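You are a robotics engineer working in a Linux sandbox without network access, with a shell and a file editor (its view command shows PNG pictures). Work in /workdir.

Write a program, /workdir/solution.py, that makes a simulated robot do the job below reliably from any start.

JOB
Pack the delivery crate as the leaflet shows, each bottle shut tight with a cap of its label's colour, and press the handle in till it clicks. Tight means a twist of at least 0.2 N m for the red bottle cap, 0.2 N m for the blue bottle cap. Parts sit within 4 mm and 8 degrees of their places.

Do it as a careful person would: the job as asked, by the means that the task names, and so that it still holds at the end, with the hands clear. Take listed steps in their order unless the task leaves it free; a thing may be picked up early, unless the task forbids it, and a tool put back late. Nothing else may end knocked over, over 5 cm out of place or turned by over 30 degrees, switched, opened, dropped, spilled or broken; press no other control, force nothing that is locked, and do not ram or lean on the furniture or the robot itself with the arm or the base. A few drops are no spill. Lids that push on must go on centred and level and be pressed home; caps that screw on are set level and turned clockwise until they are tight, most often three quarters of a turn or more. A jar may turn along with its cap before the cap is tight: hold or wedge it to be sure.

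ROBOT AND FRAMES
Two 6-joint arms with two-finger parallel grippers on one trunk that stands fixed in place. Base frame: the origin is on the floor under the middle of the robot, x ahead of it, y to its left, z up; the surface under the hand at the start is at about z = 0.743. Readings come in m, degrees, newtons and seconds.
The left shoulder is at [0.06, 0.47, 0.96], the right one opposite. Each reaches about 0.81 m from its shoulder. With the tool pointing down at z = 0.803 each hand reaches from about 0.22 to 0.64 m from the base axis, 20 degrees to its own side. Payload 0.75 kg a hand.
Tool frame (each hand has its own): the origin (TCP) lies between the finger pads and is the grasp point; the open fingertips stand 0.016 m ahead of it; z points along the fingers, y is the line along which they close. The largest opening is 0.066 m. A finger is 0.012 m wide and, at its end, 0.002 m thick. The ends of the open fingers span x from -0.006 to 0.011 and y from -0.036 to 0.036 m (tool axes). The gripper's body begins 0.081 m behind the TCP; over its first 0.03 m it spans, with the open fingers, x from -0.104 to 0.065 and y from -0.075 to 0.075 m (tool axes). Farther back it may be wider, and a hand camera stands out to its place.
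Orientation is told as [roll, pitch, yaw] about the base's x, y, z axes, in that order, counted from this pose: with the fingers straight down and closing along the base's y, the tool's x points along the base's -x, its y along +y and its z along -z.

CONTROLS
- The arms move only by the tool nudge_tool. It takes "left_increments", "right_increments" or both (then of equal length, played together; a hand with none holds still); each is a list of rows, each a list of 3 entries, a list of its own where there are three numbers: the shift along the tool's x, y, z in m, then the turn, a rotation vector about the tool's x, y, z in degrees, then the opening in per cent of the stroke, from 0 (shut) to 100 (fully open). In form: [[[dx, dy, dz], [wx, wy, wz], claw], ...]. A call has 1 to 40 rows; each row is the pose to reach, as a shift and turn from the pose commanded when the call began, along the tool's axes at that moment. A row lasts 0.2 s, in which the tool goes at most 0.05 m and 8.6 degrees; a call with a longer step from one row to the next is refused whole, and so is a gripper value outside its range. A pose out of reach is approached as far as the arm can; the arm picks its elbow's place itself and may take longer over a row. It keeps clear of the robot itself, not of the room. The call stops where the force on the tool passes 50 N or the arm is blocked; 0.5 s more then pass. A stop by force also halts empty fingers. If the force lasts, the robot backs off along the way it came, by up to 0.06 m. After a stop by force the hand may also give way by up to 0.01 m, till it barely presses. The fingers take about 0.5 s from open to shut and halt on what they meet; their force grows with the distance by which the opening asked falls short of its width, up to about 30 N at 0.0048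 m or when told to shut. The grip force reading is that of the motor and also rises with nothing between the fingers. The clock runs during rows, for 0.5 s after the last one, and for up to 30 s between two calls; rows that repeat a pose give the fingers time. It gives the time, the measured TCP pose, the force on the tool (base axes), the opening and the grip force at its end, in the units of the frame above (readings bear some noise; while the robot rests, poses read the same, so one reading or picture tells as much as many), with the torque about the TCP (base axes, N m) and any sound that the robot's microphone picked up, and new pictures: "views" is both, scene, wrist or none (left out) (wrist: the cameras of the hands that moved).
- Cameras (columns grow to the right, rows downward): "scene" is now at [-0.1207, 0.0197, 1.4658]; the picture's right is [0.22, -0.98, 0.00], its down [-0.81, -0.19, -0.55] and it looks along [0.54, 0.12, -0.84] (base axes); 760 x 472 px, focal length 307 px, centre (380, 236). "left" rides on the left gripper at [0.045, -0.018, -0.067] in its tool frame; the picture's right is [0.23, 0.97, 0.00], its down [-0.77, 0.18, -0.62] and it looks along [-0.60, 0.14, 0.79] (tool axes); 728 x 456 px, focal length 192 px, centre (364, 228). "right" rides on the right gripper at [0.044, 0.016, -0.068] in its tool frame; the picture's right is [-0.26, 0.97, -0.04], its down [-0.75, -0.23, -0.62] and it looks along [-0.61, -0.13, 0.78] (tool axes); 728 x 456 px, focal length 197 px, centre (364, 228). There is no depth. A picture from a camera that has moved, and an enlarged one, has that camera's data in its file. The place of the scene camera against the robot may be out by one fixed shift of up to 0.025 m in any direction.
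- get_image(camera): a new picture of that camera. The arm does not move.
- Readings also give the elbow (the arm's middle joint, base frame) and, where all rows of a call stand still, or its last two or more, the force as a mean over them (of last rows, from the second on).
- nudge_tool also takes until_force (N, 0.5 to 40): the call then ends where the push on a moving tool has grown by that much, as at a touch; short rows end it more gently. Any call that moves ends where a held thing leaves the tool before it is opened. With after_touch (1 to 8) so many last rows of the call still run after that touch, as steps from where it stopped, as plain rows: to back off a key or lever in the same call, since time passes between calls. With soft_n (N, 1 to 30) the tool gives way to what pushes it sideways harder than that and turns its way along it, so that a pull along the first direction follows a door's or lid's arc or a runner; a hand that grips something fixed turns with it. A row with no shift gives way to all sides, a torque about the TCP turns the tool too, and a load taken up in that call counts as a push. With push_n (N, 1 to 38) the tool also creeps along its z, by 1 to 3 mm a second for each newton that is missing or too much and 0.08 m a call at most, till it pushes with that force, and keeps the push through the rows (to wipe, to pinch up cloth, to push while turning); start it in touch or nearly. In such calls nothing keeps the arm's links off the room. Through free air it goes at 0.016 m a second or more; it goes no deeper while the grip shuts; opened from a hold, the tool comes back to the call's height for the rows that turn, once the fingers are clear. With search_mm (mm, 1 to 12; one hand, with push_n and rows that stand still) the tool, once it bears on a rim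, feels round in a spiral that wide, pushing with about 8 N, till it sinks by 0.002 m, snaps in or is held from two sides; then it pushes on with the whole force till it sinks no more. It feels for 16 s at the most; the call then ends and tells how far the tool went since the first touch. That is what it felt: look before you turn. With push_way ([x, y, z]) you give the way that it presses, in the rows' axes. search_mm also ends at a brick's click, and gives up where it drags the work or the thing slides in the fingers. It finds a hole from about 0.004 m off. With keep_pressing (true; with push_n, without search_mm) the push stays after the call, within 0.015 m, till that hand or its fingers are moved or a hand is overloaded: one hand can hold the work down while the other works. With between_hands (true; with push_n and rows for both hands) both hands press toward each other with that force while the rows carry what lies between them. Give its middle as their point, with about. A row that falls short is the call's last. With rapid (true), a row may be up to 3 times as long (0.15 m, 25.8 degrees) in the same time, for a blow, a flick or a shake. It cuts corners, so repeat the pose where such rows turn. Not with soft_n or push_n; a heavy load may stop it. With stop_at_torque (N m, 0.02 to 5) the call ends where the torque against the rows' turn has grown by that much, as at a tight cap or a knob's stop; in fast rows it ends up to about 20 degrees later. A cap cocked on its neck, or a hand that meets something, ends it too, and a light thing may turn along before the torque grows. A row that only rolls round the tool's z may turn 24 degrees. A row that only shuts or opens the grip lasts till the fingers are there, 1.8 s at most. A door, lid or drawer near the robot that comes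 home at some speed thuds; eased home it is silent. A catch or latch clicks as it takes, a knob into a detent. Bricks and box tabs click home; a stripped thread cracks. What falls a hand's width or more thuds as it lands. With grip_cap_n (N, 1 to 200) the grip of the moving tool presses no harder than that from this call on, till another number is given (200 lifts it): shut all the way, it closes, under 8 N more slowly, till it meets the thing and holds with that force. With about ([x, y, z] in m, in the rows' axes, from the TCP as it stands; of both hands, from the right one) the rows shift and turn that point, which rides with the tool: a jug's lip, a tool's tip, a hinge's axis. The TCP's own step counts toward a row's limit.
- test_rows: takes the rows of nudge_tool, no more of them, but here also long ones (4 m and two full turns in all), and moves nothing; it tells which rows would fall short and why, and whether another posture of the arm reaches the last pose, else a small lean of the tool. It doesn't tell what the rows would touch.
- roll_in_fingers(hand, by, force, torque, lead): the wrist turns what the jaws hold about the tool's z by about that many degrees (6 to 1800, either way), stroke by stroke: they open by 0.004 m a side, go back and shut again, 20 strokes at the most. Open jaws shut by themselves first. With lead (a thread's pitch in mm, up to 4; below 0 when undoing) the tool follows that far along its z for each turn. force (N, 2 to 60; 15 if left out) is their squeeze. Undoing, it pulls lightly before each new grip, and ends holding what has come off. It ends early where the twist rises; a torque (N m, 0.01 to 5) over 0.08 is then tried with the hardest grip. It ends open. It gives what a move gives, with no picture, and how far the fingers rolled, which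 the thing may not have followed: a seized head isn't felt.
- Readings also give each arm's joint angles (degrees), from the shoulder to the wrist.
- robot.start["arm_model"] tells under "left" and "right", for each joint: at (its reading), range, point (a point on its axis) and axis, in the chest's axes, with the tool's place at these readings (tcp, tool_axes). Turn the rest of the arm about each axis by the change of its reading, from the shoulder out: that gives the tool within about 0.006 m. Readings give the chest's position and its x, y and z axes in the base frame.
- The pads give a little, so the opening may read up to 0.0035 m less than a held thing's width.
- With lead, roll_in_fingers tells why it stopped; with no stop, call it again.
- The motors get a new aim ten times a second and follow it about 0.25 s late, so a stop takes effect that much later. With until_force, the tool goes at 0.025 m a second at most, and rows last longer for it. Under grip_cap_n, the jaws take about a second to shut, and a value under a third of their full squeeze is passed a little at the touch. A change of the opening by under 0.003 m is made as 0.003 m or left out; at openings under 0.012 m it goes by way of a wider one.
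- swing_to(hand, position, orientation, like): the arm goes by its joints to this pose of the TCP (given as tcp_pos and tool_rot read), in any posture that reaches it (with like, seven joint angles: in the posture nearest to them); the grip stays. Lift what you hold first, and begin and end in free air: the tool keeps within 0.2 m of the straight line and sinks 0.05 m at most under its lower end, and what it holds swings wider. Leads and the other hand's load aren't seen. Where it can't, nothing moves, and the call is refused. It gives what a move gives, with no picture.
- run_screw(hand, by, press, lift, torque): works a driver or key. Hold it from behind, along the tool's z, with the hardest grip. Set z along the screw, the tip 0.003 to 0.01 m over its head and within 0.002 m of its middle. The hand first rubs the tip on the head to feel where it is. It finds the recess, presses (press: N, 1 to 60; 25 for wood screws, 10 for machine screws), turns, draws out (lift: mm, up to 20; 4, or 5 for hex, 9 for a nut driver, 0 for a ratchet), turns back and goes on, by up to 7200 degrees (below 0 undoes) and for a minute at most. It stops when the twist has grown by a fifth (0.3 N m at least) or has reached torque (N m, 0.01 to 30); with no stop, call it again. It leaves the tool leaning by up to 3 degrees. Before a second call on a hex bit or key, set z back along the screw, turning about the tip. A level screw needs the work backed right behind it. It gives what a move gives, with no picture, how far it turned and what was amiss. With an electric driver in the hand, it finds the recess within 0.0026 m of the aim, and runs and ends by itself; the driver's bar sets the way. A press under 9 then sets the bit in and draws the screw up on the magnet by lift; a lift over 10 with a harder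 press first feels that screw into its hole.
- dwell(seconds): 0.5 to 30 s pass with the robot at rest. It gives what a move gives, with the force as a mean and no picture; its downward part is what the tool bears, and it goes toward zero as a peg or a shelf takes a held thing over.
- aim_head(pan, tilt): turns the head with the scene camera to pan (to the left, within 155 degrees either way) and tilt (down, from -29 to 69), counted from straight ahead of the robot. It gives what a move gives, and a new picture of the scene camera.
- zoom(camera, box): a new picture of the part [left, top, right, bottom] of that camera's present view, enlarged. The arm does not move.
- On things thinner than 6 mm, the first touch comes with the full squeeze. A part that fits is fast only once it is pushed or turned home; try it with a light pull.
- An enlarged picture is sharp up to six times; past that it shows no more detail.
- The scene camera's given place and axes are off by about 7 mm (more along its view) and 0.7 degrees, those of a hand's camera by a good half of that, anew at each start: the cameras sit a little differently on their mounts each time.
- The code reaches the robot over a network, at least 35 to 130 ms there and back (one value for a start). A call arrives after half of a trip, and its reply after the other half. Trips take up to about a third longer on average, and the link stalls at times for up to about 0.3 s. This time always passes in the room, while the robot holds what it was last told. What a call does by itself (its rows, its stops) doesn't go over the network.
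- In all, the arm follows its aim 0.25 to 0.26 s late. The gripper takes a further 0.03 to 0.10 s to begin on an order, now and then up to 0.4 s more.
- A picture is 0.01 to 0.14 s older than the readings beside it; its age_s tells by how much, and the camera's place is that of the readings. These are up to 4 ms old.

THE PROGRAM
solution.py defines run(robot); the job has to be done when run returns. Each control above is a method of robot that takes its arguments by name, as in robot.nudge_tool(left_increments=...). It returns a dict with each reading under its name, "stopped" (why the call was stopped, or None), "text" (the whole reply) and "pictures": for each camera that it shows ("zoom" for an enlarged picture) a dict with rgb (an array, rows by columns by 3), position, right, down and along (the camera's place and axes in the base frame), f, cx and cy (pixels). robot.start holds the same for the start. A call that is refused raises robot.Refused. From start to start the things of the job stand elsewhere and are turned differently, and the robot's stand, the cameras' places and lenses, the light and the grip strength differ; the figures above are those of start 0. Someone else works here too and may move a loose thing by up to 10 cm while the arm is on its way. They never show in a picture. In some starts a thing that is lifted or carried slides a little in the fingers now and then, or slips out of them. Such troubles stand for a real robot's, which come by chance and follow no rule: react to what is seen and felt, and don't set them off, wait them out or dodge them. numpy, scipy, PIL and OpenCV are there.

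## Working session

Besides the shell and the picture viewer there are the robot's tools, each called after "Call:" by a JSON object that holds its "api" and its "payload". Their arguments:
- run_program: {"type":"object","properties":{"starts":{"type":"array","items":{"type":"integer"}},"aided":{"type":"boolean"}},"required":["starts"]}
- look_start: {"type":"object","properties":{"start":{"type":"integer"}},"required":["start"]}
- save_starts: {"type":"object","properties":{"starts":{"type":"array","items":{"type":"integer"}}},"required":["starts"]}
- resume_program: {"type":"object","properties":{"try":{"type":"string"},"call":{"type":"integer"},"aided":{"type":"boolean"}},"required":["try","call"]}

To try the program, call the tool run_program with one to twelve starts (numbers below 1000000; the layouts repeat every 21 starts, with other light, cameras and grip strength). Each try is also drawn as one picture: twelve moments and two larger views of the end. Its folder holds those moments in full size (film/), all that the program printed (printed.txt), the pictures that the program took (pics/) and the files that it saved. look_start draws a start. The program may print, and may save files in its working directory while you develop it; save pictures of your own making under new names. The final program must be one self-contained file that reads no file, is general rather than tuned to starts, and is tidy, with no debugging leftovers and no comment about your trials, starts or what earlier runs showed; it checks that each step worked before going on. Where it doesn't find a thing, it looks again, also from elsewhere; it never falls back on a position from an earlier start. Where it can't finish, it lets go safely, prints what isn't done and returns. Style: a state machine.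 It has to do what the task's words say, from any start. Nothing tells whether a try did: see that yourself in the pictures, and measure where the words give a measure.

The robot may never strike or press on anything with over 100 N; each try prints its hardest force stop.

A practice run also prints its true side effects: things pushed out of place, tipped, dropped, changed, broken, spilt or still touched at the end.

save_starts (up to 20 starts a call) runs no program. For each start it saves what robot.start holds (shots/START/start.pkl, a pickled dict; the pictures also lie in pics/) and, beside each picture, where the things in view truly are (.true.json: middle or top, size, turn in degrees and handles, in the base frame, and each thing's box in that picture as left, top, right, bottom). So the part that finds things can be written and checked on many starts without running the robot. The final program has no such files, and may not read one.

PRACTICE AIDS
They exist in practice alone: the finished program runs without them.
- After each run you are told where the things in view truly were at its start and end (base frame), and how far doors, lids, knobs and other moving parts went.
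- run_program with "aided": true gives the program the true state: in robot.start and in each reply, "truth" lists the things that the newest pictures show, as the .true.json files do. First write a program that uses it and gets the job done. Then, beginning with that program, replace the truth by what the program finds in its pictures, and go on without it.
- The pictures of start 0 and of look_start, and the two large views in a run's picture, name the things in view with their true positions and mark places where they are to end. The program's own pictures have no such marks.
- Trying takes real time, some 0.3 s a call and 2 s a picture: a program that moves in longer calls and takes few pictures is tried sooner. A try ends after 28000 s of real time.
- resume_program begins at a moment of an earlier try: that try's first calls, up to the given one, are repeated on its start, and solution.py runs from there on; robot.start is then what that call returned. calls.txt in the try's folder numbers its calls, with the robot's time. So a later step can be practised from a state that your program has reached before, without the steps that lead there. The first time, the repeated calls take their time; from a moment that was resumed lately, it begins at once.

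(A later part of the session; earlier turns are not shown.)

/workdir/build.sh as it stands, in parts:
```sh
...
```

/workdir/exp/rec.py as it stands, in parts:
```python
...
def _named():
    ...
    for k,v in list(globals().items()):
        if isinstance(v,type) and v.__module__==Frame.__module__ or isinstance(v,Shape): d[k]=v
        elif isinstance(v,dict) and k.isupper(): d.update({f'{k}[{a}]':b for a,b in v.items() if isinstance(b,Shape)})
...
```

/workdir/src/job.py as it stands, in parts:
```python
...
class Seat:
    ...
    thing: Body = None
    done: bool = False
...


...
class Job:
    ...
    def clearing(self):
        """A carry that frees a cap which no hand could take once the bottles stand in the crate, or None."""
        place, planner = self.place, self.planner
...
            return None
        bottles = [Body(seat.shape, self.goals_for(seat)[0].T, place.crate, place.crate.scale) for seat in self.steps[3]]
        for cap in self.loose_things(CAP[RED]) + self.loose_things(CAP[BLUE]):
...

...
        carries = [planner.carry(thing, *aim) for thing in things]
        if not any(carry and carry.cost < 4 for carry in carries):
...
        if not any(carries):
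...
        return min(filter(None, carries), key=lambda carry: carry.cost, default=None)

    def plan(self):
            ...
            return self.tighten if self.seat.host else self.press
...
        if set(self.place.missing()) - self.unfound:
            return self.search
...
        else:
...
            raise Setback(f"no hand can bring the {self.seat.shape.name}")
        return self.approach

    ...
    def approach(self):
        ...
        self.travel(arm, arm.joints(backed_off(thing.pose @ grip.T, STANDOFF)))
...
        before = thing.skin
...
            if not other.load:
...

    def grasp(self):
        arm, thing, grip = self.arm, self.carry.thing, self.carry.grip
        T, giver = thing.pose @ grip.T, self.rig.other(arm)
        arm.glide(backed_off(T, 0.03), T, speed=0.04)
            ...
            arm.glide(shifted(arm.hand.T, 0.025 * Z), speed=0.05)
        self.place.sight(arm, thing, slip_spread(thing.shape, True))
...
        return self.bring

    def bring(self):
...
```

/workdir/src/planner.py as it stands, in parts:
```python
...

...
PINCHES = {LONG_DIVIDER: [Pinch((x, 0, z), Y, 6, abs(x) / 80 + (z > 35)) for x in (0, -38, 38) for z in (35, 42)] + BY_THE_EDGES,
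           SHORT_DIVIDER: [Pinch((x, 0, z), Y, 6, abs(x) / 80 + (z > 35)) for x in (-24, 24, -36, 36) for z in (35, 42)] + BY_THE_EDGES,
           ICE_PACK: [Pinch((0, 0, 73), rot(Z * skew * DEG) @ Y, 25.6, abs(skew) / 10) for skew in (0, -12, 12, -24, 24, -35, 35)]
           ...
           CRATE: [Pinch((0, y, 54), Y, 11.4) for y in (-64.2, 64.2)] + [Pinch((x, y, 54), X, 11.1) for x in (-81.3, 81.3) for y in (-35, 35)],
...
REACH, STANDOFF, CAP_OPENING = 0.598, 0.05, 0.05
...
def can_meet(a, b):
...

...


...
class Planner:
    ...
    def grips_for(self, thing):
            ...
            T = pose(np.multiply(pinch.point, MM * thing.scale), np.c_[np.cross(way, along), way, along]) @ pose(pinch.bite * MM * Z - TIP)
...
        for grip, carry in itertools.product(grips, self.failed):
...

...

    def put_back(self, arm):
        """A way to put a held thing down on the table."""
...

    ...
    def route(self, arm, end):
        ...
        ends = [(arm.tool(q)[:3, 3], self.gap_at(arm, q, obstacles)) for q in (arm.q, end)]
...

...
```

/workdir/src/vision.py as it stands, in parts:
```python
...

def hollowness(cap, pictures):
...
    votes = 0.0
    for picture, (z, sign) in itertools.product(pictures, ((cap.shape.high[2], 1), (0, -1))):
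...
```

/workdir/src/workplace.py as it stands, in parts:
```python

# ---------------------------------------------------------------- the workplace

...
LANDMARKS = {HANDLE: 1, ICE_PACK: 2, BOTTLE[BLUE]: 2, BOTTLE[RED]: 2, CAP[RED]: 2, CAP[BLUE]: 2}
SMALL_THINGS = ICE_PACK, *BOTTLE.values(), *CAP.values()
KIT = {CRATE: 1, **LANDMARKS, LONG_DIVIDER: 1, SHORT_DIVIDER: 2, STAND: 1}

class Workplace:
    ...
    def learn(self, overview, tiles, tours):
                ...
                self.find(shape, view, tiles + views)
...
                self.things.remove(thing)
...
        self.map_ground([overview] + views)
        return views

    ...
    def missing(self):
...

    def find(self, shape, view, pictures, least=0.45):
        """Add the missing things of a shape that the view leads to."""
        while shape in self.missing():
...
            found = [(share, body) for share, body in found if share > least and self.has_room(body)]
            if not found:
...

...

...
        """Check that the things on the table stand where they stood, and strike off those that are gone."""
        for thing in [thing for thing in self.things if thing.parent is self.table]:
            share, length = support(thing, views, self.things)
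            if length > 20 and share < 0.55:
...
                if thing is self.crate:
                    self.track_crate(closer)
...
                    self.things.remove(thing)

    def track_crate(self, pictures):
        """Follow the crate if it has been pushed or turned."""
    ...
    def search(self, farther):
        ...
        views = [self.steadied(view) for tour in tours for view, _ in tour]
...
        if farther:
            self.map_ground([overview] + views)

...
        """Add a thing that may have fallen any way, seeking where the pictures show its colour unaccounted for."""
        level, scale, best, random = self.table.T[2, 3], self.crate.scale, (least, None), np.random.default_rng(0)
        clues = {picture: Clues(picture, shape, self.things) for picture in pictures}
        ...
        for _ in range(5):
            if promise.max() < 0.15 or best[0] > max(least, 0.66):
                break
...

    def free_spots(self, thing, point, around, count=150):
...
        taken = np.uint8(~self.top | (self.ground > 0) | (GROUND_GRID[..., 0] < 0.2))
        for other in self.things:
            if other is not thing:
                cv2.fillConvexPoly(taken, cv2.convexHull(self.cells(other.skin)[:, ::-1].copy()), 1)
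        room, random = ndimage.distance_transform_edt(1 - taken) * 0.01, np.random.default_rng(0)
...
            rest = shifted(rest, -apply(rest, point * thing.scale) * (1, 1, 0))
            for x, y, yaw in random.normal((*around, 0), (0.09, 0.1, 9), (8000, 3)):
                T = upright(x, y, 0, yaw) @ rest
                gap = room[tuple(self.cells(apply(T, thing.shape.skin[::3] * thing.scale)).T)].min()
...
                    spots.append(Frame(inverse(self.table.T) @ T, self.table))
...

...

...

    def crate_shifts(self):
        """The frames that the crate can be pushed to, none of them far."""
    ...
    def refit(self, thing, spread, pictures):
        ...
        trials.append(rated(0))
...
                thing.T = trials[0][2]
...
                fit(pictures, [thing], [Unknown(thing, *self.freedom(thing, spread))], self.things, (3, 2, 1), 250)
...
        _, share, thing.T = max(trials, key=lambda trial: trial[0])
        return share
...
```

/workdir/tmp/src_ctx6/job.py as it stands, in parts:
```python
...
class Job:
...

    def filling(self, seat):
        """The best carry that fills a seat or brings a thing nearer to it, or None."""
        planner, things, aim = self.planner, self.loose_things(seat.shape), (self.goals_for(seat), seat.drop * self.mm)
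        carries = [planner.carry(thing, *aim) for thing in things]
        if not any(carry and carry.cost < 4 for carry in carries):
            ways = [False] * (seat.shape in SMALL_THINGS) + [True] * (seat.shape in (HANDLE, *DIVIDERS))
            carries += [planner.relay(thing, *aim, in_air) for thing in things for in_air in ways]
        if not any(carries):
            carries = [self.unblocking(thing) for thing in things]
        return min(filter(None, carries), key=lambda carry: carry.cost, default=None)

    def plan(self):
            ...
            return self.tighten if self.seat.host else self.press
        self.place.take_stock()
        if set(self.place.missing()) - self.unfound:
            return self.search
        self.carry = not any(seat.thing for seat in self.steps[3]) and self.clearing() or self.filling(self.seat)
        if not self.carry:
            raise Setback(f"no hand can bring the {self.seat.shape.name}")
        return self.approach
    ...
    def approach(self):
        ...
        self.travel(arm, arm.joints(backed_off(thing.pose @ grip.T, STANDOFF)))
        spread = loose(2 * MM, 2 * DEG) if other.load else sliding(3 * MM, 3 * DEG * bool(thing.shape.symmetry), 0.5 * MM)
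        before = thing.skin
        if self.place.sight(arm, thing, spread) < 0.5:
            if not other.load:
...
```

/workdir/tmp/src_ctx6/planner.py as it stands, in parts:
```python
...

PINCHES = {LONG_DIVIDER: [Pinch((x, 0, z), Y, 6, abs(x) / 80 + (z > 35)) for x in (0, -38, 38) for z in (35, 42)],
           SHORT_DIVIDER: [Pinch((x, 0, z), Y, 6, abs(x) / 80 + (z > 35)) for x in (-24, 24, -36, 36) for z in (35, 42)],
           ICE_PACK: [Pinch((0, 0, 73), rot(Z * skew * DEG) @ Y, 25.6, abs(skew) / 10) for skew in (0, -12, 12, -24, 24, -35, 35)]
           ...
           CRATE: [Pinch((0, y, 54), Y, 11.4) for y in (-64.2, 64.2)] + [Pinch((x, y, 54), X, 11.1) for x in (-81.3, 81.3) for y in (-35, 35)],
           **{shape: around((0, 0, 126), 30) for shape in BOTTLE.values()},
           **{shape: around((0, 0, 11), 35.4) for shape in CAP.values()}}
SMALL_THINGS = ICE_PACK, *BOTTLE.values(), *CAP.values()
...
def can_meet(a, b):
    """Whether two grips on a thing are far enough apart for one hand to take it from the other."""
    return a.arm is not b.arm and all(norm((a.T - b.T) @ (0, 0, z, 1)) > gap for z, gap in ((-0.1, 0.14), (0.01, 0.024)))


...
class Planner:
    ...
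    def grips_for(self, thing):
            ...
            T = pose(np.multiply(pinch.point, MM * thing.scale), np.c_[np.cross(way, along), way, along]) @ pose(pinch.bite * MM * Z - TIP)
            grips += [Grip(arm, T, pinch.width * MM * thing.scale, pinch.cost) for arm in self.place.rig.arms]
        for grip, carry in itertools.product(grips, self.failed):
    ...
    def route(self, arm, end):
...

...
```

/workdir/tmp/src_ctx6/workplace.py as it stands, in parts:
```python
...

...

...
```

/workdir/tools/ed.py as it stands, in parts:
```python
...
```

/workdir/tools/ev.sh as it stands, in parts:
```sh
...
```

```bash
cd /workdir && PYTHONPATH=tools python3 - <<'E'
from ed import *
# ---- vision: cap test
s=open('src/vision.py').read(); a=s.index('def hollowness')
s=s[:a]+'''def hollowness(cap, pictures):
    """Above zero where a cap shows its shaded hollow on the side supposed to be its top, or none on the other."""
    votes = 0.0
    for picture, (z, sign) in itertools.product(pictures, ((cap.shape.high[2], 1), (0, -1))):
        if sign * unit(picture.eye.pose[:3, 3] - cap.middle) @ cap.pose[:3, 2] > 0.3:
            rim, inside = rings = picture.sample(picture.project(cap.point([np.multiply(ring(d, 0), MM) + Z * z for d in (31.5, 24)]))[0])
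            shade = np.median(rim.max(-1)) / (np.percentile(inside.max(-1), 30) + 1)
            votes += sign * np.sign(shade - 1.18) * picture.likeness(rings, cap.shape.colour).mean() ** 6
    return votes
'''
open('src/vision.py','w').write(s)
# ---- workplace
sub('workplace','FALLEN = {ICE_PACK: [ON_FACE, ON_SIDE], LONG_DIVIDER: [ON_FACE], SHORT_DIVIDER: [ON_FACE], CAP[RED]: [ON_SIDE], CAP[BLUE]: [ON_SIDE]}\n','')
sub('workplace','''    def find(self, shape, view, pictures, least=0.45, fallen=False):
        """Add the missing things of a shape that the view leads to."""
        rests = [ON_FACE if shape is HANDLE else UPRIGHT] + FALLEN.get(shape, []) * fallen
        while shape in self.missing():
            found = [item for rest in rests for item in hunt(shape, rest, self.crate.scale, self.table, view, pictures, self.things)]
''','''    def find(self, shape, view, pictures, least=0.45):
        """Add the missing things of a shape that the view leads to."""
        while shape in self.missing():
            found = hunt(shape, ON_FACE if shape is HANDLE else UPRIGHT, self.crate.scale, self.table, view, pictures, self.things)
''')
sub('workplace','''        for least, view, shape in itertools.product((0.7, 0.5)[:1 + farther], [overview] + views, self.missing()):
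            self.find(shape, view, tiles + views, least, fallen=True)
''','''        self.take_stock(tiles + views)
        for shape in self.missing():
            self.rummage(shape, tiles + views, 0.54 if farther else 0.64)
        if farther:
            self.map_ground([overview] + views)
''')
sub('workplace','''        return [shape for shape, count in KIT.items() if len(self.all_of(shape)) < count]''','''        return [shape for shape, count in KIT.items() for _ in range(count - len(self.all_of(shape)))]''')
sub('workplace','def rummage(self, shape, pictures):','def rummage(self, shape, pictures, least):')
sub('workplace','(0.55, None), np','(least, None), np')
sub('workplace','best[0] > 0.66:','best[0] > max(least, 0.66):')
s=open('src/workplace.py').read(); a=s.index('    def take_stock'); b=s.index('    def track_crate')
s=s[:a]+'''    def glance(self):
        """A picture from each camera, where it is."""
        return [self.rig.shoot(box=self.rig.box_around(WORK_SPACE))] + [self.steadied(self.rig.shoot(arm)) for arm in self.rig.arms]

    def take_stock(self, views):
        """Check that the things on the table stand where they stood, and strike off those that are gone."""
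        for thing in [thing for thing in self.things if thing.parent is self.table]:
            share, length = support(thing, views, self.things)
            if length > 20 and share < 0.55:
                closer = [self.close_up(None, thing)] + sharpest([view for view in views if view.eye.parent], thing.middle, 3)
                if thing is self.crate:
                    self.track_crate(closer)
                elif self.refit(thing, sliding(4 * MM, 5 * DEG), closer) < 0.45 and support(thing, closer, self.things)[1] > 30:
                    self.things.remove(thing)

'''+s[b:]
a=s.index('        for thing in [thing for thing in self.things if thing.shape in DIVIDERS]:'); b=s.index('        self.map_ground([overview] + views)\n        return views')
s=s[:a]+'''        for thing in self.things[1:]:
            share = support(thing, sharpest(tiles + views, thing.middle), self.things)[0]
            if share < 0.75 or thing.shape in DIVIDERS:
                self.things.remove(thing)
                for view in [overview] + sharpest(views, thing.middle, 2) * (share < 0.75):
                    self.find(thing.shape, view, tiles + views, share)
                self.things += [thing] * (thing.shape in self.missing())
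'''+s[b:]
a=s.index('    def free_spots'); b=s.index('    def crate_shifts')
s=s[:a]+'''    def free_spots(self, thing, point, around, count=150):
        """Frames in which a thing could rest on the table, as it does now or set upright, with a point of it around there; and their tolls."""
        taken = np.uint8(~self.top | (self.ground > 0) | (GROUND_GRID[..., 0] < 0.2))
        for other in self.things:
            if other is not thing:
                cv2.fillConvexPoly(taken, cv2.convexHull(self.cells(other.skin)[:, ::-1].copy()), 1)
        room, random = ndimage.distance_transform_edt(1 - taken) * 0.01, np.random.default_rng(0)
        rests, spots, tolls = [self.laid_down(thing)], [], []
        rests += [pose(Z * self.table.T[2, 3])] * (thing.shape in SMALL_THINGS and lean_of(rests[0]) > 1)
        for k, rest in enumerate(rests, 1):
            rest = shifted(rest, -apply(rest, point * thing.scale) * (1, 1, 0))
            for x, y, yaw in random.normal((*around, 0), (0.09, 0.1, 9), (8000, 3)):
                T = upright(x, y, 0, yaw) @ rest
                gap = room[tuple(self.cells(apply(T, thing.shape.skin[::3] * thing.scale)).T)].min()
                if gap > 0.015 and len(spots) < k * count:
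                    spots.append(Frame(inverse(self.table.T) @ T, self.table))
                    tolls.append(3 * math.exp(-gap / 0.025) + 2 * (k < len(rests)))
        return spots, np.array(tolls)

    def strays(self):
        """The loose things that lie in or over the crate."""
        def is_over(thing):
            return (np.abs(apply(inverse(self.crate.pose), thing.skin)[:, :2]) < np.array([78, 61]) * MM * thing.scale).all(1).any()

        return [thing for thing in self.things if thing.parent is self.table and thing.shape not in (CRATE, STAND) and is_over(thing)]

'''+s[b:]
s=s.replace('KIT = {CRATE','SMALL_THINGS = ICE_PACK, *BOTTLE.values(), *CAP.values()\nKIT = {CRATE')
s=s.replace('''        if trials[-1][1] < 0.7:
            thing.T = trials[0][2]
            wide, pivot = self.freedom(thing, 2.5 * spread)
            seek(thing, wide, pictures, [thing], self.things, 800, pivot)
            fit(pictures, [thing], [Unknown(thing, *self.freedom(thing, spread))], self.things, (3, 2, 1), 250)
            trials.append(rated(0.08))
''','''        for doubtful, width in ((0.7, 2.5), (0.5, 5)):
            if max(share for _, share, _ in trials) < doubtful:
                thing.T = trials[0][2]
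                wide, pivot = self.freedom(thing, width * spread)
                seek(thing, wide, pictures, [thing], self.things, round(320 * width), pivot)
                fit(pictures, [thing], [Unknown(thing, *self.freedom(thing, spread))], self.things, (3, 2, 1), 250)
                trials.append(rated(0.032 * width))
''')
open('src/workplace.py','w').write(s)
# ---- planner
sub('planner','SMALL_THINGS = ICE_PACK, *BOTTLE.values(), *CAP.values()\n','')
sub('planner','''for x in (0, -38, 38) for z in (35, 42)],''','''for x in (0, -38, 38) for z in (35, 42)] + BY_THE_EDGES,''')
sub('planner','''for x in (-24, 24, -36, 36) for z in (35, 42)],''','''for x in (-24, 24, -36, 36) for z in (35, 42)] + BY_THE_EDGES,''')
sub('planner','PINCHES = {','BY_THE_EDGES = [Pinch((x, 0, 24), Z, 48, 4 - bite / 4, bite) for x in (-42, -9, 9, 42) for bite in (-0.5, 1.5, 5)]\nPINCHES = {')
sub('planner','''           **{shape: around((0, 0, 126), 30) for shape in BOTTLE.values()},
           **{shape: around((0, 0, 11), 35.4) for shape in CAP.values()}}''','''           **{shape: around((0, 0, 126), 30) + [Pinch((0, 0, 68), way, 53.7, 4, 4) for way in (X, Y)] for shape in BOTTLE.values()},
           **{shape: around((0, 0, 11), 35.4) + around((0, 0, 5), 35.4, 2) for shape in CAP.values()}}''')
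sub('planner','''    """Whether two grips on a thing are far enough apart for one hand to take it from the other."""
    return a.arm is not b.arm and all(norm((a.T - b.T) @ (0, 0, z, 1)) > gap for z, gap in ((-0.1, 0.14), (0.01, 0.024)))
''','''    """Whether one hand may take a thing from the other: the wrists apart, and the fingers apart or crosswise."""
    def apart(z):
        return norm((a.T - b.T) @ (0, 0, z, 1))

    return a.arm is not b.arm and apart(-0.1) > 0.14 and (apart(0.01) > 0.024 or abs(a.T[:, 1] @ b.T[:, 1]) < 0.2)
''')
sub('planner','''            grips += [Grip(arm, T, pinch.width * MM * thing.scale, pinch.cost) for arm in self.place.rig.arms]''','''            lever = norm((thing.point(np.multiply(pinch.point, MM)) - thing.middle)[:2])
            grips += [Grip(arm, T, pinch.width * MM * thing.scale, pinch.cost + (180 * lever * thing.shape.mass) ** 2) for arm in self.place.rig.arms]''')
sub('planner','''may_tip = not (arm.load and arm.load.shape in BOTTLE.values())''','''may_tip = not (arm.load and arm.load.shape in BOTTLE.values() and lean_of(arm.load.pose) < 20 * DEG)''')
# ---- job
sub('job','''            ways = [False] * (seat.shape in SMALL_THINGS) + [True] * (seat.shape in (HANDLE, *DIVIDERS))
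            carries += [planner.relay(thing, *aim, in_air) for thing in things for in_air in ways]
        if not any(carries):
            carries = [self.unblocking(thing) for thing in things]
''','''            carries += [planner.relay(thing, *aim, seat.shape not in SMALL_THINGS or lean_of(thing.pose) > 2.5) for thing in things]
        if not any(carries):
            carries = [planner.set_aside(thing, self.place.crate) or self.unblocking(thing) for thing in things]
''')
sub('job','''        self.place.take_stock()
''','''        self.place.take_stock(self.place.glance())
''')
sub('job','''        self.carry = not any(seat.thing for seat in self.steps[3]) and self.clearing() or self.filling(self.seat)
        if not self.carry:
''','''        if strays := self.place.strays():
            self.carry = self.filling(self.seat, [thing for thing in strays if thing.shape is self.seat.shape]) or self.planner.set_aside(strays[0], self.place.crate)
        else:
            self.carry = self.clearing() or self.filling(self.seat, self.loose_things(self.seat.shape))
        self.seat.rounds += 1
        if not self.carry or self.seat.rounds > 2 * PATIENCE:
''')
sub('job','''    def filling(self, seat):
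        """The best carry that fills a seat or brings a thing nearer to it, or None."""
        planner, things, aim = self.planner, self.loose_things(seat.shape), (self.goals_for(seat), seat.drop * self.mm)
''','''    def filling(self, seat, things):
        """The best carry that fills a seat with one of the things or brings one nearer to it, or None."""
        planner, aim = self.planner, (self.goals_for(seat), seat.drop * self.mm)
''')
sub('job','''        place, planner = self.place, self.planner
        bottles =''','''        place, planner = self.place, self.planner
        if any(seat.thing for seat in self.steps[3]):
            return None
        bottles =''')
sub('job','    done: bool = False\n','    done: bool = False\n    rounds: int = 0\n')
sub('job','''        spread = loose(2 * MM, 2 * DEG) if other.load else sliding(3 * MM, 3 * DEG * bool(thing.shape.symmetry), 0.5 * MM)
        before = thing.skin
        if self.place.sight(arm, thing, spread) < 0.5:''','''        level = not other.load and np.abs(thing.pose[2, :3]).max() > math.cos(1 * DEG)
        turn = 3 * DEG * (thing.shape.symmetry > 0 or abs(thing.pose[2, 2]) < 0.5)
        before = thing.skin
        if self.place.sight(arm, thing, sliding(3 * MM, turn, 0.5 * MM) if level else loose(2 * MM, 2 * DEG)) < 0.5:''')
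sub('job','''        self.place.sight(arm, thing, slip_spread(thing.shape, True))
        return self.bring
''','''        self.place.sight(arm, thing, slip_spread(thing.shape, True))
        if thing.shape in BOTTLE.values() and grip.width < 0.04 and lean_of(thing.pose) < 10 * DEG:
            if norm((apply(thing.pose @ grip.T, PAD) - apply(arm.hand.T, PAD))[:2]) > 5.5 * MM:
                self.carry.goal = Frame(inverse(self.place.table.T) @ T @ inverse(grip.T), self.place.table)
                return self.set_down
        return self.bring
''')
E
./build.sh trace e11; cat tools/t16.py tools/t42.py
```

```text
2338 solution.py
from dev import *
from multiprocessing import Pool
import types
V=pickle.load(open('tmp/views.pkl','rb'))
def overview(L):
    ds=[L[i][2]['pictures']['zoom'] for i in range(4,8)]; d0=ds[0]; im=np.zeros((960,1540,3),np.uint8)
    for d in ds:
        u,v=round(d0['cx']-d['cx']),round(d0['cy']-d['cy']); im[v:v+472,u:u+760]=d['rgb']
    return {**d0,'rgb':cv2.resize(im[:936,:1512],None,fx=.5,fy=.5,interpolation=cv2.INTER_AREA),'f':d0['f']/2,'cx':d0['cx']/2,'cy':d0['cy']/2}
def prep(s):
    L,T=load(s); B=true_bodies(T,SCALES[s])
    rig=Rig(types.SimpleNamespace(start=L[0][2])); w=Workplace(rig)
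    def rd(i):
        for a in rig.arms: a.read(L[i][2])
    rd(3); d=overview(L); rig.head=Frame(camera_pose(d)); g=Picture(d,rig.head,1,rig.parts()).colour_cast(.74)
    W=Picture(d,rig.head,g,rig.parts()); tiles=[Picture(L[i][2]['pictures']['zoom'],rig.head,g,rig.parts()) for i in range(4,8)]
    tours={}
    for a in rig.arms:
        tours[a]=[]; idx=[i for i,(n,k,r) in enumerate(L) if i and a.side in r.get('pictures',{}) and r[a.side+'_grip_width']>.06][:6]
        for i in idx:
            rd(i); d=L[i][2]['pictures'][a.side]
            if i==idx[0]: g=Picture(d,a.eye,1,rig.parts()).colour_cast(.74)
            tours[a].append((Picture(d,a.eye,g,rig.parts()),a.q))
    rd(3)
    return w,B,W,tiles,tours
def one(s):
    w,B,W,tiles,tours=prep(s); t0=time.time()
    try: views=w.learn(W,tiles,tours)
    except Setback as e: print(s,e); return
    pairs=[(b,min([t for t in B if t.shape is b.shape] or [b],key=lambda t:norm(t.middle-b.middle))) for b in w.things]
    off=np.median([b.middle-t.middle for b,t in pairs],0)
    out='%d v%d ag %.2f/%.2f sc %.3f off %s'%(s,len(views),np.mean([w.agreement(v) for v in views]),min(w.agreement(v) for v in views),w.crate.scale/SCALES[s],(off/MM).round(0))
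    c=np.mean([t.middle for b,t in pairs],0); a=np.median([np.cross(t.middle-c,b.middle-t.middle-off)[2]/norm(t.middle-c)**2 for b,t in pairs]); out+=' yaw %.1f'%(a/DEG)
    D=np.array([b.middle-t.middle-np.cross(Z*a,t.middle-c) for b,t in pairs]); D-=np.median(D,0)
    for (b,t),d in zip(pairs,D):
        e=norm(d)/MM; su=support(b,sharpest(tiles+views,b.middle),w.things)[0]
        if e>2.5 or su<.55: out+=' %s %.2f!%d'%(''.join(x[0] for x in b.shape.name.upper().split()),su,e)
    print(out,'MISSING '+str(m) if (m:=[sh.name for sh in KIT if len(w.all_of(sh))<KIT[sh]]) else '','%.0fs'%(time.time()-t0),flush=True)
if __name__=='__main__': Pool(2).map(one,[int(a) for a in sys.argv[1:]] or range(21),1)
# quality of the grasps of a kind: t42.py BB,RB run...
from dev import *
import glob
kinds=sys.argv[1].split(',')
for run in sorted(os.path.basename(d) for p in sys.argv[2:] for d in glob.glob(f'../runs/{p}*')):
    lines=[l.split() for l in open(f'../runs/{run}/trace.txt')]; L=None; out=[]
    for i,l in enumerate(lines):
        if l[1:]!=['GRASP']: continue
        n=int(l[0]); job,_=load_state(f'../runs/{run}/s{n}.pkl'); c=job.carry; t=c.thing
        if short(t) not in kinds: continue
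        L=L or read_log(run); T=t.pose@c.grip.T; sc=SCALES[int(run.split('start')[1])%21]
        def tru(k): return min((x for x in L[k][2]['truth'] if TRUE_SHAPES.get(x['name']) is t.shape),key=lambda x:norm(x['centre']-t.middle))
        y=T[:3,1]; x=np.cross(y,-Z); d=np.subtract(tru(n+2)['centre'],tru(n)['centre'])/MM; side=c.grip.arm.side
        s='%s t%.0f w%.1f mv(%.0f,%.0f) tl%d,%d'%(short(t)[0],np.sign(T[2,0])*(lean_of(T)/DEG-180),L[n+2][2][side+'_grip_width']/MM-c.grip.width/MM/t.scale*sc,d@x,d@y,tru(n+2)['tilt'],tru(n+3)['tilt'])
        a=c.grip.arm; a.read(L[n+1][2]); e=(a.hand.T[:3,3]-T[:3,3])/MM; s+=' e(%.0f,%.0f,%.0f)'%(e@x,e@y,e[2])
        if os.path.exists(f'../runs/{run}/s{n+7}.pkl'):
            j2,_=load_state(f'../runs/{run}/s{n+7}.pkl'); u=j2.carry.thing; p=(apply(u.T,pinch_point(u)*u.scale)-PAD)/MM; s+=' x%.0f'%p[0]
        out.append(s.replace('-0,','0,').replace('-0)','0)'))
    print(run[-2:],' | '.join(out))
```

```bash
cd /workdir && PYTHONPATH=tools python3 - <<'E'
from ed import *
sub('job','''        if thing.shape in BOTTLE.values() and grip.width < 0.04 and lean_of(thing.pose) < 10 * DEG:
            if norm((apply(thing.pose @ grip.T, PAD) - apply(arm.hand.T, PAD))[:2]) > 5.5 * MM:
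                self.carry.goal = Frame(inverse(self.place.table.T) @ T @ inverse(grip.T), self.place.table)
                return self.set_down
        return self.bring
''','''        askew = norm((apply(thing.pose @ grip.T, PAD) - apply(arm.hand.T, PAD))[:2]) > 5.5 * MM
        if askew and thing.shape in BOTTLE.values() and lean_of(origin.pose) < 5 * DEG:
            self.carry.goal = origin
            return self.set_down
        return self.bring
''')
sub('job','T, giver = thing.pose @ grip.T, self.rig.other(arm)','T, giver, origin = thing.pose @ grip.T, self.rig.other(arm), Frame(thing.T, thing.parent)')
E
cat > tools/t50.py <<'E'
exec(open('/workdir/tools/dev.py').read()); exec(open('/workdir/tools/dropset.py').read())
for s in map(int,sys.argv[1:]):
    job,lost,ov,tiles,views,zooms=dropset(s); w=job.place; views=[w.steadied(v) for v in views]; [w.refit(t,sliding(4*MM,4*DEG),sharpest(tiles+views,t.middle)) for t in w.things if t.shape in (CRATE,STAND)]
    n=len(w.things)
    for shape in w.missing(): w.rummage(shape,tiles+views,.54)
    save_state((job,n),f'/workdir/tmp/drop{s}.pkl')
E
cat > tools/dry.py <<'E'
def teleport(job,arm,q):
    job.planner.route(arm,q); arm.note_pose(forward(arm.shoulder,q)[0])
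def dry_carry(job):
    c=job.carry; t=c.thing; out=''
    while c:
        arm=c.grip.arm; o=job.rig.other(arm); job.carry=c
        out+=' %s w%.0f t%.0f/%.0f>%s'%(arm.side[0],c.grip.width/MM,180-lean_of(t.pose@c.grip.T)/DEG,180-lean_of(c.goal.pose@c.grip.T)/DEG,'air' if c.onward else 'SEAT' if job.depth else 'table%.0f'%(lean_of(c.goal.pose)/DEG))
        try:
            if not o.load and not o.at_home: teleport(job,o,o.home)
            arm.opening=arm.width=c.grip.opening; teleport(job,arm,arm.joints(backed_off(t.pose@c.grip.T,STANDOFF)))
            arm.note_pose(forward(arm.shoulder,arm.joints(t.pose@c.grip.T))[0]); arm.opening=0; arm.width=c.grip.width; t.put(t.pose,arm.hand); arm.load=t
            if o.load:
                o.load=None; o.opening=o.width=o.width+.02; o.note_pose(forward(o.shoulder,o.joints(backed_off(o.hand.T,STANDOFF)))[0]); teleport(job,o,o.home)
            else: arm.note_pose(forward(arm.shoulder,arm.joints(shifted(arm.hand.T,.025*Z)))[0])
            teleport(job,arm,arm.joints(job.hand_at(0 if c.onward else job.hover)))
        except Setback as e: out+=' NOWAY(load %s)'%bool(arm.load); arm.load=t; o.load=None; t.T=inverse(c.grip.T)
        arm.note_pose(forward(arm.shoulder,arm.joints(job.hand_at(0)))[0])
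        last,c=c,c.onward
    t.put(last.goal.pose,last.goal.parent); arm.load=None; arm.opening=arm.width=arm.width+.012; arm.note_pose(forward(arm.shoulder,arm.joints(backed_off(arm.hand.T,STANDOFF)))[0])
    if job.depth: job.seat.thing,job.seat.done=t,True
    return out
Workplace.glance=lambda w:[]; Workplace.take_stock=lambda w,v:0
E
cat > tools/t51.py <<'E'
exec(open('/workdir/tools/dev.py').read()); exec(open('/workdir/tools/dry.py').read())
only=os.environ.get('ONLY','').split()
for s in map(int,sys.argv[1:]):
    job,n=load_state(f'/workdir/tmp/drop{s}.pkl')
    for k in range(n,len(job.place.things)):
        job,n=load_state(f'/workdir/tmp/drop{s}.pkl'); w=job.place; t=w.things[k]; rest=[x for x in w.things[n:] if x is not t]; t0=time.time()
        if only and short(t) not in only: continue
        for a in job.rig.arms: a.trim=np.eye(4); a.note_pose(forward(a.shoulder,a.home)[0])
        for seat in job.seats:
            if seat.shape is t.shape: break
            c=job.loose_things(seat.shape) or [Body(seat.shape,np.eye(4),None,t.scale)]; g=job.goals_for(seat)[0]; c[0].put(g.pose,g.parent); seat.thing,seat.done=c[0],True
            if c[0] in w.things and c[0].overlaps(t,.002): w.things.remove(c[0])
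        w.things=[x for x in w.things if not(x.parent is w.table and x is not t and (x in rest or x.shape is t.shape))]; job.unfound=set(KIT)
        for x in job.seats: x.done|=x.shape is not t.shape
        out='%d %s (%.2f %.2f) lean %.0f:'%(s,short(t),*t.middle[:2],lean_of(t.pose)/DEG); Job.clearing=lambda j:None
        try:
            while t.parent is w.table and len(out)<130: job.plan(); out+=' [%.0f]'%job.carry.cost+dry_carry(job)
        except Setback as e: out+=' FAIL'
        print(out,'%.0fs'%(time.time()-t0),flush=True)
E
cd tools; export OMP_NUM_THREADS=1; (python3 t50.py 13 14 15 16 &  python3 t50.py 17 18 19 20; wait); (timeout 250 python3 t51.py 13 14 15 16 > ../tmp/a.txt 2>&1 & timeout 250 python3 t51.py 17 18 19 20 > ../tmp/b.txt 2>&1; wait); cat ../tmp/a.txt ../tmp/b.txt
```

```text
Traceback (most recent call last):
  File "/workdir/tools/t51.py", line 4, in <module>
    job,n=load_state(f'/workdir/tmp/drop{s}.pkl')
          ~~~~~~~~~~^^^^^^^^^^^^^^^^^^^^^^^^^^^^^
  File "<string>", line 38, in load_state
  File "<string>", line 37, in persistent_load
KeyError: 'shape'
Traceback (most recent call last):
  File "/workdir/tools/t51.py", line 4, in <module>
    job,n=load_state(f'/workdir/tmp/drop{s}.pkl')
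          ~~~~~~~~~~^^^^^^^^^^^^^^^^^^^^^^^^^^^^^
  File "<string>", line 38, in load_state
  File "<string>", line 37, in persistent_load
KeyError: 'shape'
```

```bash
cd /workdir && sed -i 's/or isinstance(v,Shape): d\[k\]=v/or isinstance(v,Shape) and k.isupper(): d[k]=v/' exp/rec.py && cd tools; export OMP_NUM_THREADS=1; (python3 t50.py 13 14 15 16 &  python3 t50.py 17 18 19 20; wait); (timeout 230 python3 t51.py 13 14 15 16 > ../tmp/a.txt 2>&1 & timeout 230 python3 t51.py 17 18 19 20 > ../tmp/b.txt 2>&1; wait); cat ../tmp/a.txt ../tmp/b.txt
```

```text
13 H (0.39 -0.01) lean 90: [6] r w18 t21/90>SEAT 5s
13 IP (0.41 0.06) lean 90: FAIL 6s
13 BB (0.31 0.41) lean 90: [10] l w28 t18/80>SEAT 3s
13 RB (0.56 0.08) lean 90: [13] l w28 t36/110>SEAT 5s
13 RC (0.24 0.12) lean 0: [1] l w33 t0/0>SEAT 1s
13 RC (0.32 0.20) lean 180: [7] l w33 t10/49>air r w33 t80/50>SEAT 6s
13 BC (0.28 0.12) lean 180: [6] l w33 t0/46>air r w33 t105/30>SEAT 7s
13 SD (0.40 0.21) lean 90: [6] l w6 t63/89>air r w6 t41/20>SEAT 2s
14 H (0.39 -0.16) lean 90: [6] r w19 t0/90>SEAT 3s
14 IP (0.55 0.18) lean 90: [2] l w25 t40/50>SEAT 1s
14 BB (0.46 0.21) lean 90: FAIL 8s
14 RB (0.54 -0.25) lean 90: [13] r w52 t20/70>table0 [1] l w29 t20/20>SEAT 2s
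14 RC (0.42 0.08) lean 0: FAIL 21s
14 BC (0.45 -0.04) lean 0: [2] r w34 t30/30>SEAT 1s
14 LD (0.35 0.21) lean 0: [1] l w6 t0/0>SEAT 0s
15 H (0.39 -0.24) lean 90: [6] r w8 t0/39>air l w19 t34/31>SEAT 2s
15 IP (0.70 0.16) lean 90: FAIL 1s
15 BB (0.39 -0.11) lean 0: [1] r w30 t20/20>SEAT 0s
15 RB (0.70 -0.06) lean 90: FAIL 2s
15 RC (0.53 0.12) lean 0: [3] l w35 t30/30>SEAT 1s
15 BC (0.36 0.08) lean 180: [6] l w35 t0/66>air r w35 t87/30>SEAT 5s
15 SD (0.43 0.10) lean 90: [7] l w47 t0/0>table90 [6] l w47 t0/0>table90 [6] l w47 t0/0>table90 [6] l w47 t0/0>table90 [6] l w47 t0/0>table90 5s
16 H (0.43 0.03) lean 90: [2] l w18 t56/36>SEAT NOWAY(load True) 0s
16 IP (0.63 -0.19) lean 90: [7] r w24 t16/80>table0 [1] l w24 t20/20>SEAT 2s
16 BB (0.52 0.47) lean 0: [0] l w28 t10/10>SEAT 0s
16 RB (0.41 0.41) lean 90: [7] l w50 t20/70>SEAT 2s
16 RC (0.33 0.20) lean 0: [1] l w33 t0/0>SEAT 1s
16 BC (0.32 0.44) lean 0: [2] l w33 t10/10>SEAT 1s
16 LD (0.36 0.28) lean 90: [7] l w45 t18/0>table90 [6] l w45 t0/0>table90 [7] l w45 t0/0>table90 [6] l w45 t0/0>table90 [6] l w45 t0/0>table90 4s
16 SD (0.26 0.34) lean 5: [1] l w6 t5/0>SEAT 0s
17 H (0.41 -0.09) lean 90: [5] r w19 t11/54>air NOWAY(load True) l w19 t41/30>SEAT 3s
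17 IP (0.51 -0.10) lean 0: [2] r w51 t20/20>SEAT 0s
17 BB (0.58 -0.05) lean 0: [1] r w28 t30/30>SEAT 0s
17 RB (0.63 -0.17) lean 0: [1] r w28 t30/30>SEAT 0s
17 RC (0.27 -0.13) lean 0: [2] l w33 t20/20>SEAT 1s
17 SD (0.32 0.30) lean 159: [5] l w6 t25/76>air r w6 t64/20>SEAT 2s
18 H (0.46 -0.01) lean 111: [6] r w19 t24/39>air l w19 t45/25>SEAT 2s
18 BB (0.54 0.37) lean 90: [9] l w29 t40/50>SEAT 2s
18 RB (0.51 0.19) lean 71: [7] l w51 t21/50>SEAT 2s
18 BC (0.46 0.20) lean 180: FAIL 21s
18 LD (0.37 0.28) lean 0: [1] l w6 t0/0>SEAT 0s
19 H (0.41 -0.15) lean 90: [3] r w21 t54/48>SEAT 3s
19 IP (0.56 0.10) lean 90: FAIL 4s
19 BB (0.65 0.02) lean 90: FAIL 3s
19 RB (0.71 0.14) lean 90: [17] l w58 t40/40>table90 [6] l w58 t50/40>SEAT 3s
19 RC (0.33 0.11) lean 0: [2] l w38 t20/20>SEAT 1s
19 BC (0.41 0.09) lean 180: [6] l w38 t30/59>air r w38 t86/20>SEAT 6s
19 SD (0.50 0.14) lean 90: [9] l w52 t10/47>air r w6 t49/20>SEAT 2s
20 H (0.40 -0.11) lean 90: [7] r w19 t10/54>air l w19 t28/33>SEAT 3s
20 IP (0.70 0.18) lean 90: FAIL 1s
20 BB (0.54 -0.17) lean 90: [7] r w51 t40/50>SEAT 2s
20 BB (0.40 0.05) lean 90: [20] l w28 t46/80>table0 [1] l w28 t30/30>SEAT 6s
20 RB (0.58 -0.26) lean 90: [11] r w28 t41/60>SEAT 2s
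20 RC (0.39 0.19) lean 90: [4] l w33 t0/90>SEAT 1s
20 BC (0.54 -0.24) lean 0: [3] r w33 t40/40>SEAT 2s
20 BC (0.49 0.13) lean 0: FAIL 14s
```

```bash
cd /workdir && PYTHONPATH=tools python3 - <<'E'
from ed import *
sub('planner','(apart(0.01) > 0.024 or abs(a.T[:, 1] @ b.T[:, 1]) < 0.2)','(apart(0.01) > 0.024 or apart(-0.1) > 0.2 and abs(a.T[:, 1] @ b.T[:, 1]) < 0.2)')
sub('planner','way, 53.7, 4, 4)','way, 53.7, 2.5, 4)')
sub('planner','(180 * lever','(230 * lever')
sub('job','''        carries = [planner.carry(thing, *aim) for thing in things]
''','''        carries = [planner.carry(thing, *aim, 6 * (thing.shape in SMALL_THINGS and lean_of(thing.pose) > 20 * DEG)) for thing in things]
''')
E
cd tools; export OMP_NUM_THREADS=1 ONLY="BB RB SD LD IP BC"; (timeout 330 python3 t51.py 13 14 15 16 > ../tmp/a.txt 2>&1 & timeout 330 python3 t51.py 18 19 20 > ../tmp/b.txt 2>&1; wait); cat ../tmp/a.txt ../tmp/b.txt | grep -v "lean [05]:"; cd ..; bash tools/ev.sh 030_start6 | head -12;  bash tools/ev.sh 030_start12 | head -6;  bash tools/ev.sh 026_start4 | head -4; grep -h "left the\|slip" runs/0{26,30}*/trace.txt | cut -c1-150
```

```text
13 IP (0.41 0.06) lean 90: FAIL 6s
13 BB (0.31 0.41) lean 90: [13] l w50 t20/20>table90 [9] r w50 t40/50>table0 [1] r w28 t30/30>SEAT 4s
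13 RB (0.56 0.08) lean 90: [23] l w28 t36/110>SEAT 5s
13 BC (0.28 0.12) lean 180: [6] l w33 t0/46>air r w33 t105/30>SEAT 7s
13 SD (0.40 0.21) lean 90: [6] l w6 t63/89>air r w6 t41/20>SEAT 2s
14 IP (0.55 0.18) lean 90: [4] l w25 t40/50>table0 [1] l w25 t10/10>SEAT 2s
14 BB (0.46 0.21) lean 90: FAIL 8s
14 RB (0.54 -0.25) lean 90: [10] r w52 t20/70>table0 [1] l w29 t20/20>SEAT 2s
15 IP (0.70 0.16) lean 90: FAIL 1s
15 RB (0.70 -0.06) lean 90: FAIL 1s
15 BC (0.36 0.08) lean 180: [6] l w35 t0/66>air r w35 t87/30>SEAT 5s
15 SD (0.43 0.10) lean 90: [7] l w47 t0/0>table90 [6] l w47 t0/0>table90 [6] l w47 t0/0>table90 [6] l w47 t0/0>table90 [6] l w47 t0/0>table90 5s
16 IP (0.63 -0.19) lean 90: [7] r w24 t16/80>table0 [1] l w24 t20/20>SEAT 2s
16 RB (0.41 0.41) lean 90: [10] l w50 t40/50>table0 [1] l w28 t10/10>SEAT 2s
16 LD (0.36 0.28) lean 90: [7] l w45 t18/0>table90 [6] l w45 t0/0>table90 [7] l w45 t0/0>table90 [6] l w45 t0/0>table90 [6] l w45 t0/0>table90 4s
18 BB (0.54 0.37) lean 90: [17] l w51 t40/50>table0 [1] l w29 t20/20>SEAT 3s
18 RB (0.51 0.19) lean 71: [9] l w51 t31/40>table0 [0] l w29 t10/10>SEAT 2s
18 BC (0.46 0.20) lean 180: FAIL 12s
19 IP (0.56 0.10) lean 90: FAIL 4s
19 BB (0.65 0.02) lean 90: FAIL 2s
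19 RB (0.71 0.14) lean 90: [14] l w58 t40/40>table90 [10] l w58 t50/40>table0 [1] l w32 t30/30>SEAT 3s
19 BC (0.41 0.09) lean 180: [6] l w38 t30/59>air r w38 t86/20>SEAT 7s
19 SD (0.50 0.14) lean 90: [9] l w52 t10/47>air r w6 t49/20>SEAT 2s
20 IP (0.70 0.18) lean 90: FAIL 1s
20 BB (0.54 -0.17) lean 90: [11] r w51 t40/50>table0 [2] r w28 t40/40>SEAT 2s
20 BB (0.40 0.05) lean 90: [22] l w28 t46/80>table0 [1] l w28 t30/30>SEAT 6s
20 RB (0.58 -0.26) lean 90: [10] r w51 t30/60>table0 [1] l w28 t20/20>SEAT 2s
== 030_start6: 422 held thing left r3|423 stopped (left hand): the held thing left the tool; the commanded pose is now the measured one|481 found RB [510 -71 814] lean 0 |559 held thing left r3|618 SB red bottle unseen|672 SB red bottle unseen|726 SB red bottle unseen|780 SB red bottle unseen|780 end 1474s cpu 207s 270 MB undone 6|
== 030_start12: 424 held thing left r4|483 SB blue bottle unseen|537 SB blue bottle unseen|591 SB blue bottle unseen|645 SB blue bottle unseen|699 SB blue bottle unseen|699 end 1398s cpu 192s 282 MB undone 7|
== 026_start4: 56 gone RB [611 95 799]|106 found RB [611 95 799] lean 0 |317 thud held thing left r5|326 gone RB [611 94 799]|376 found RB [611 95 799] lean 0 |376 SB ice pack unseen|430 SB ice pack unseen|434 gone RB [611 95 799]|484 found RB [611 95 799] lean 0 |484 SB ice pack unseen|538 SB ice pack unseen|592 SB ice pack unseen|592 end 1422s cpu 520s 271 MB undone 10|
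317 !! thud stopped in row 5 (left hand): the held thing left the tool; the commanded pose is now the measured one
317 !! SETBACK the left arm was stopped: stopped in row 5 (left hand): the held thing left the tool; the commanded pose is now the measured one
1117 !! stopped in row 7 (right hand): the held thing left the tool; the commanded pose is now the measured one
1117 !! SETBACK the right arm was stopped: stopped in row 7 (right hand): the held thing left the tool; the commanded pose is now the measured one
424 !! stopped in row 4 (left hand): the held thing left the tool; the commanded pose is now the measured one
424 !! SETBACK the left arm was stopped: stopped in row 4 (left hand): the held thing left the tool; the commanded pose is now the measured one
422 !! stopped in row 3 (left hand): the held thing left the tool; the commanded pose is now the measured one
422 !! SETBACK the left arm was stopped: stopped in row 3 (left hand): the held thing left the tool; the commanded pose is now the measured one
423 !! stopped (left hand): the held thing left the tool; the commanded pose is now the measured one
559 !! stopped in row 3 (left hand): the held thing left the tool; the commanded pose is now the measured one
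559 !! SETBACK the left arm was stopped: stopped in row 3 (left hand): the held thing left the tool; the commanded pose is now the measured one
```

```bash
cd /workdir
cat > tools/t52.py <<'E'
exec(open('/workdir/tools/dev.py').read())
job,n=load_state('/workdir/tmp/drop15.pkl'); w=job.place; t=[x for x in w.things[n:] if x.shape is SHORT_DIVIDER][0]; w.things=w.things[:n]+[t]
_c=cheapest
def cheapest(bounds,checked):
    print(bounds.shape,np.isfinite(bounds).sum()); log=[]
    def ch(*a): r=checked(*a); log.append((a,r)); return r
    r=_c(bounds,ch); c=[x for _,x in log if x]; print(len(log),len(c))
    for x in c[:400:50]:
        g,h=x.grip,x.onward.grip; giver=g.arm.gripper(Frame(g.T,x.goal),g.width+.02)
        print(x.cost,apply(g.T,PAD)/MM,g.T[:3,2],apply(h.T,PAD)/MM,h.T[:3,2],job.planner.hand_gap(h.arm,x.goal.pose@h.T,h.opening,giver))
    return r
job.planner.relay(t,job.goals_for(job.steps[1][0]),.07,True)
E
cd tools; export OMP_NUM_THREADS=1; python3 t52.py; ls ../runs/030_start6/s55*.pkl ../runs/030_start12/s42*.pkl
```

```text
(88, 82) 502
502 0
../runs/030_start12/s423.pkl
../runs/030_start12/s424.pkl
../runs/030_start12/s429.pkl
../runs/030_start6/s559.pkl
```

```bash
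cd /workdir && PYTHONPATH=tools python3 - <<'E'
from ed import *
sub('planner','''    def put_back(self, arm):''','''    def fetch(self, thing):
        """The best way to bring a thing onto a spot near both arms, or None."""
        spots, tolls = self.place.free_spots(thing, thing.shape.middle, COMMON_GROUND)
        far = [max(norm(apply(spot.pose, thing.shape.middle) - arm.shoulder) for arm in self.place.rig.arms) for spot in spots]
        return self.carry(thing, spots, 0.02, tolls + 50 * np.maximum(0, np.subtract(far, 0.56)))

    def put_back(self, arm):''')
sub('job','planner.set_aside(thing, self.place.crate) or self.unblocking(thing) for','planner.fetch(thing) or self.unblocking(thing) for')
E
cat > exp/e20.py <<'E'
CASES=[('030_start6',559),('030_start12',424)]
def run(robot):
    def miss(c):
        j,_=load_state('/workdir/runs/%s/s%d.pkl'%c); return sum(abs(a.q-joints_for(a.shoulder,a.pose_in(robot.start))).max() for a in j.rig.arms)
    R,job,name=resume(robot,*min(CASES,key=miss),stop=lambda j,n:n=='plan' and sum(s.done for s in j.seats)>done)
    done=sum(s.done for s in job.seats); drive(R,job,name)
E
./build.sh trace e20; cd tools; ONLY="SD LD" OMP_NUM_THREADS=1 python3 t51.py 15 16
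```

```text
2348 solution.py
15 SD (0.43 0.10) lean 90: [12] l w47 t0/0>table90 [11] r w47 t20/33>air l w6 t48/30>SEAT 3s
16 LD (0.36 0.28) lean 90: [9] l w45 t8/10>table90 [8] r w45 t10/30>air l w6 t63/20>SEAT 3s
16 SD (0.26 0.34) lean 5: [1] l w6 t5/0>SEAT 1s
```

Call:
{"api": "resume_program", "payload": {"try": "030_start12", "call": 424, "aided": true}}

```text
start 12: the program ran to its end; ended at 562 s after 88 calls; force stops 0; side effects: none; picture: runs/032_start12/film.png
truly, at the start (base frame, m): long divider middle [0.374, 0.38, 0.776], turned 111.0 degrees; short divider middle [0.356, 0.368, 0.776], turned 114.0 degrees; ice pack middle [0.632, 0.024, 0.791], turned 63.0 degrees; short divider middle [0.323, 0.353, 0.776], turned 114.0 degrees; ice pack middle [0.475, 0.329, 0.791], turned -61.0 degrees; black coffee bottle middle [0.703, 0.23, 0.811], turned -156.0 degrees; black coffee bottle middle [0.367, 0.205, 0.811], turned 56.0 degrees; milk coffee bottle middle [0.544, 0.431, 0.811], turned -170.0 degrees; milk coffee bottle middle [0.659, -0.115, 0.811], turned -73.0 degrees; red bottle cap middle [0.447, -0.029, 0.755], turned 130.0 degrees; red bottle cap middle [0.404, 0.053, 0.755], turned -4.0 degrees; blue bottle cap middle [0.684, 0.096, 0.755], turned -81.0 degrees; blue bottle cap middle [0.367, 0.002, 0.755], turned -71.0 degrees; carrying handle middle [0.468, -0.17, 0.756], turned -83.0 degrees; delivery crate middle [0.53, 0.194, 0.778], turned -116.0 degrees; slotted stand middle [0.356, 0.368, 0.756], turned -66.0 degrees
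truly, at the end (base frame, m): long divider middle [0.53, 0.193, 0.779], turned 64.0 degrees; short divider middle [0.523, 0.179, 0.779], turned 154.0 degrees; ice pack middle [0.505, 0.206, 0.801], turned 64.0 degrees; short divider middle [0.537, 0.208, 0.779], turned 154.0 degrees; ice pack middle [0.556, 0.181, 0.801], turned -116.0 degrees; black coffee bottle middle [0.703, 0.23, 0.811], turned -156.0 degrees; black coffee bottle middle [0.576, 0.221, 0.82], turned 64.0 degrees; milk coffee bottle middle [0.537, 0.14, 0.82], turned 154.0 degrees; milk coffee bottle middle [0.485, 0.165, 0.82], turned 153.0 degrees; red bottle cap middle [0.447, -0.029, 0.755], turned 130.0 degrees; red bottle cap middle [0.404, 0.053, 0.755], turned -4.0 degrees; blue bottle cap middle [0.684, 0.096, 0.755], turned -81.0 degrees; blue bottle cap middle [0.367, 0.002, 0.755], turned -71.0 degrees; carrying handle middle [0.468, -0.17, 0.756], turned -83.0 degrees; delivery crate middle [0.53, 0.194, 0.778], turned -116.0 degrees; slotted stand middle [0.353, 0.367, 0.756], turned -66.0 degrees
```

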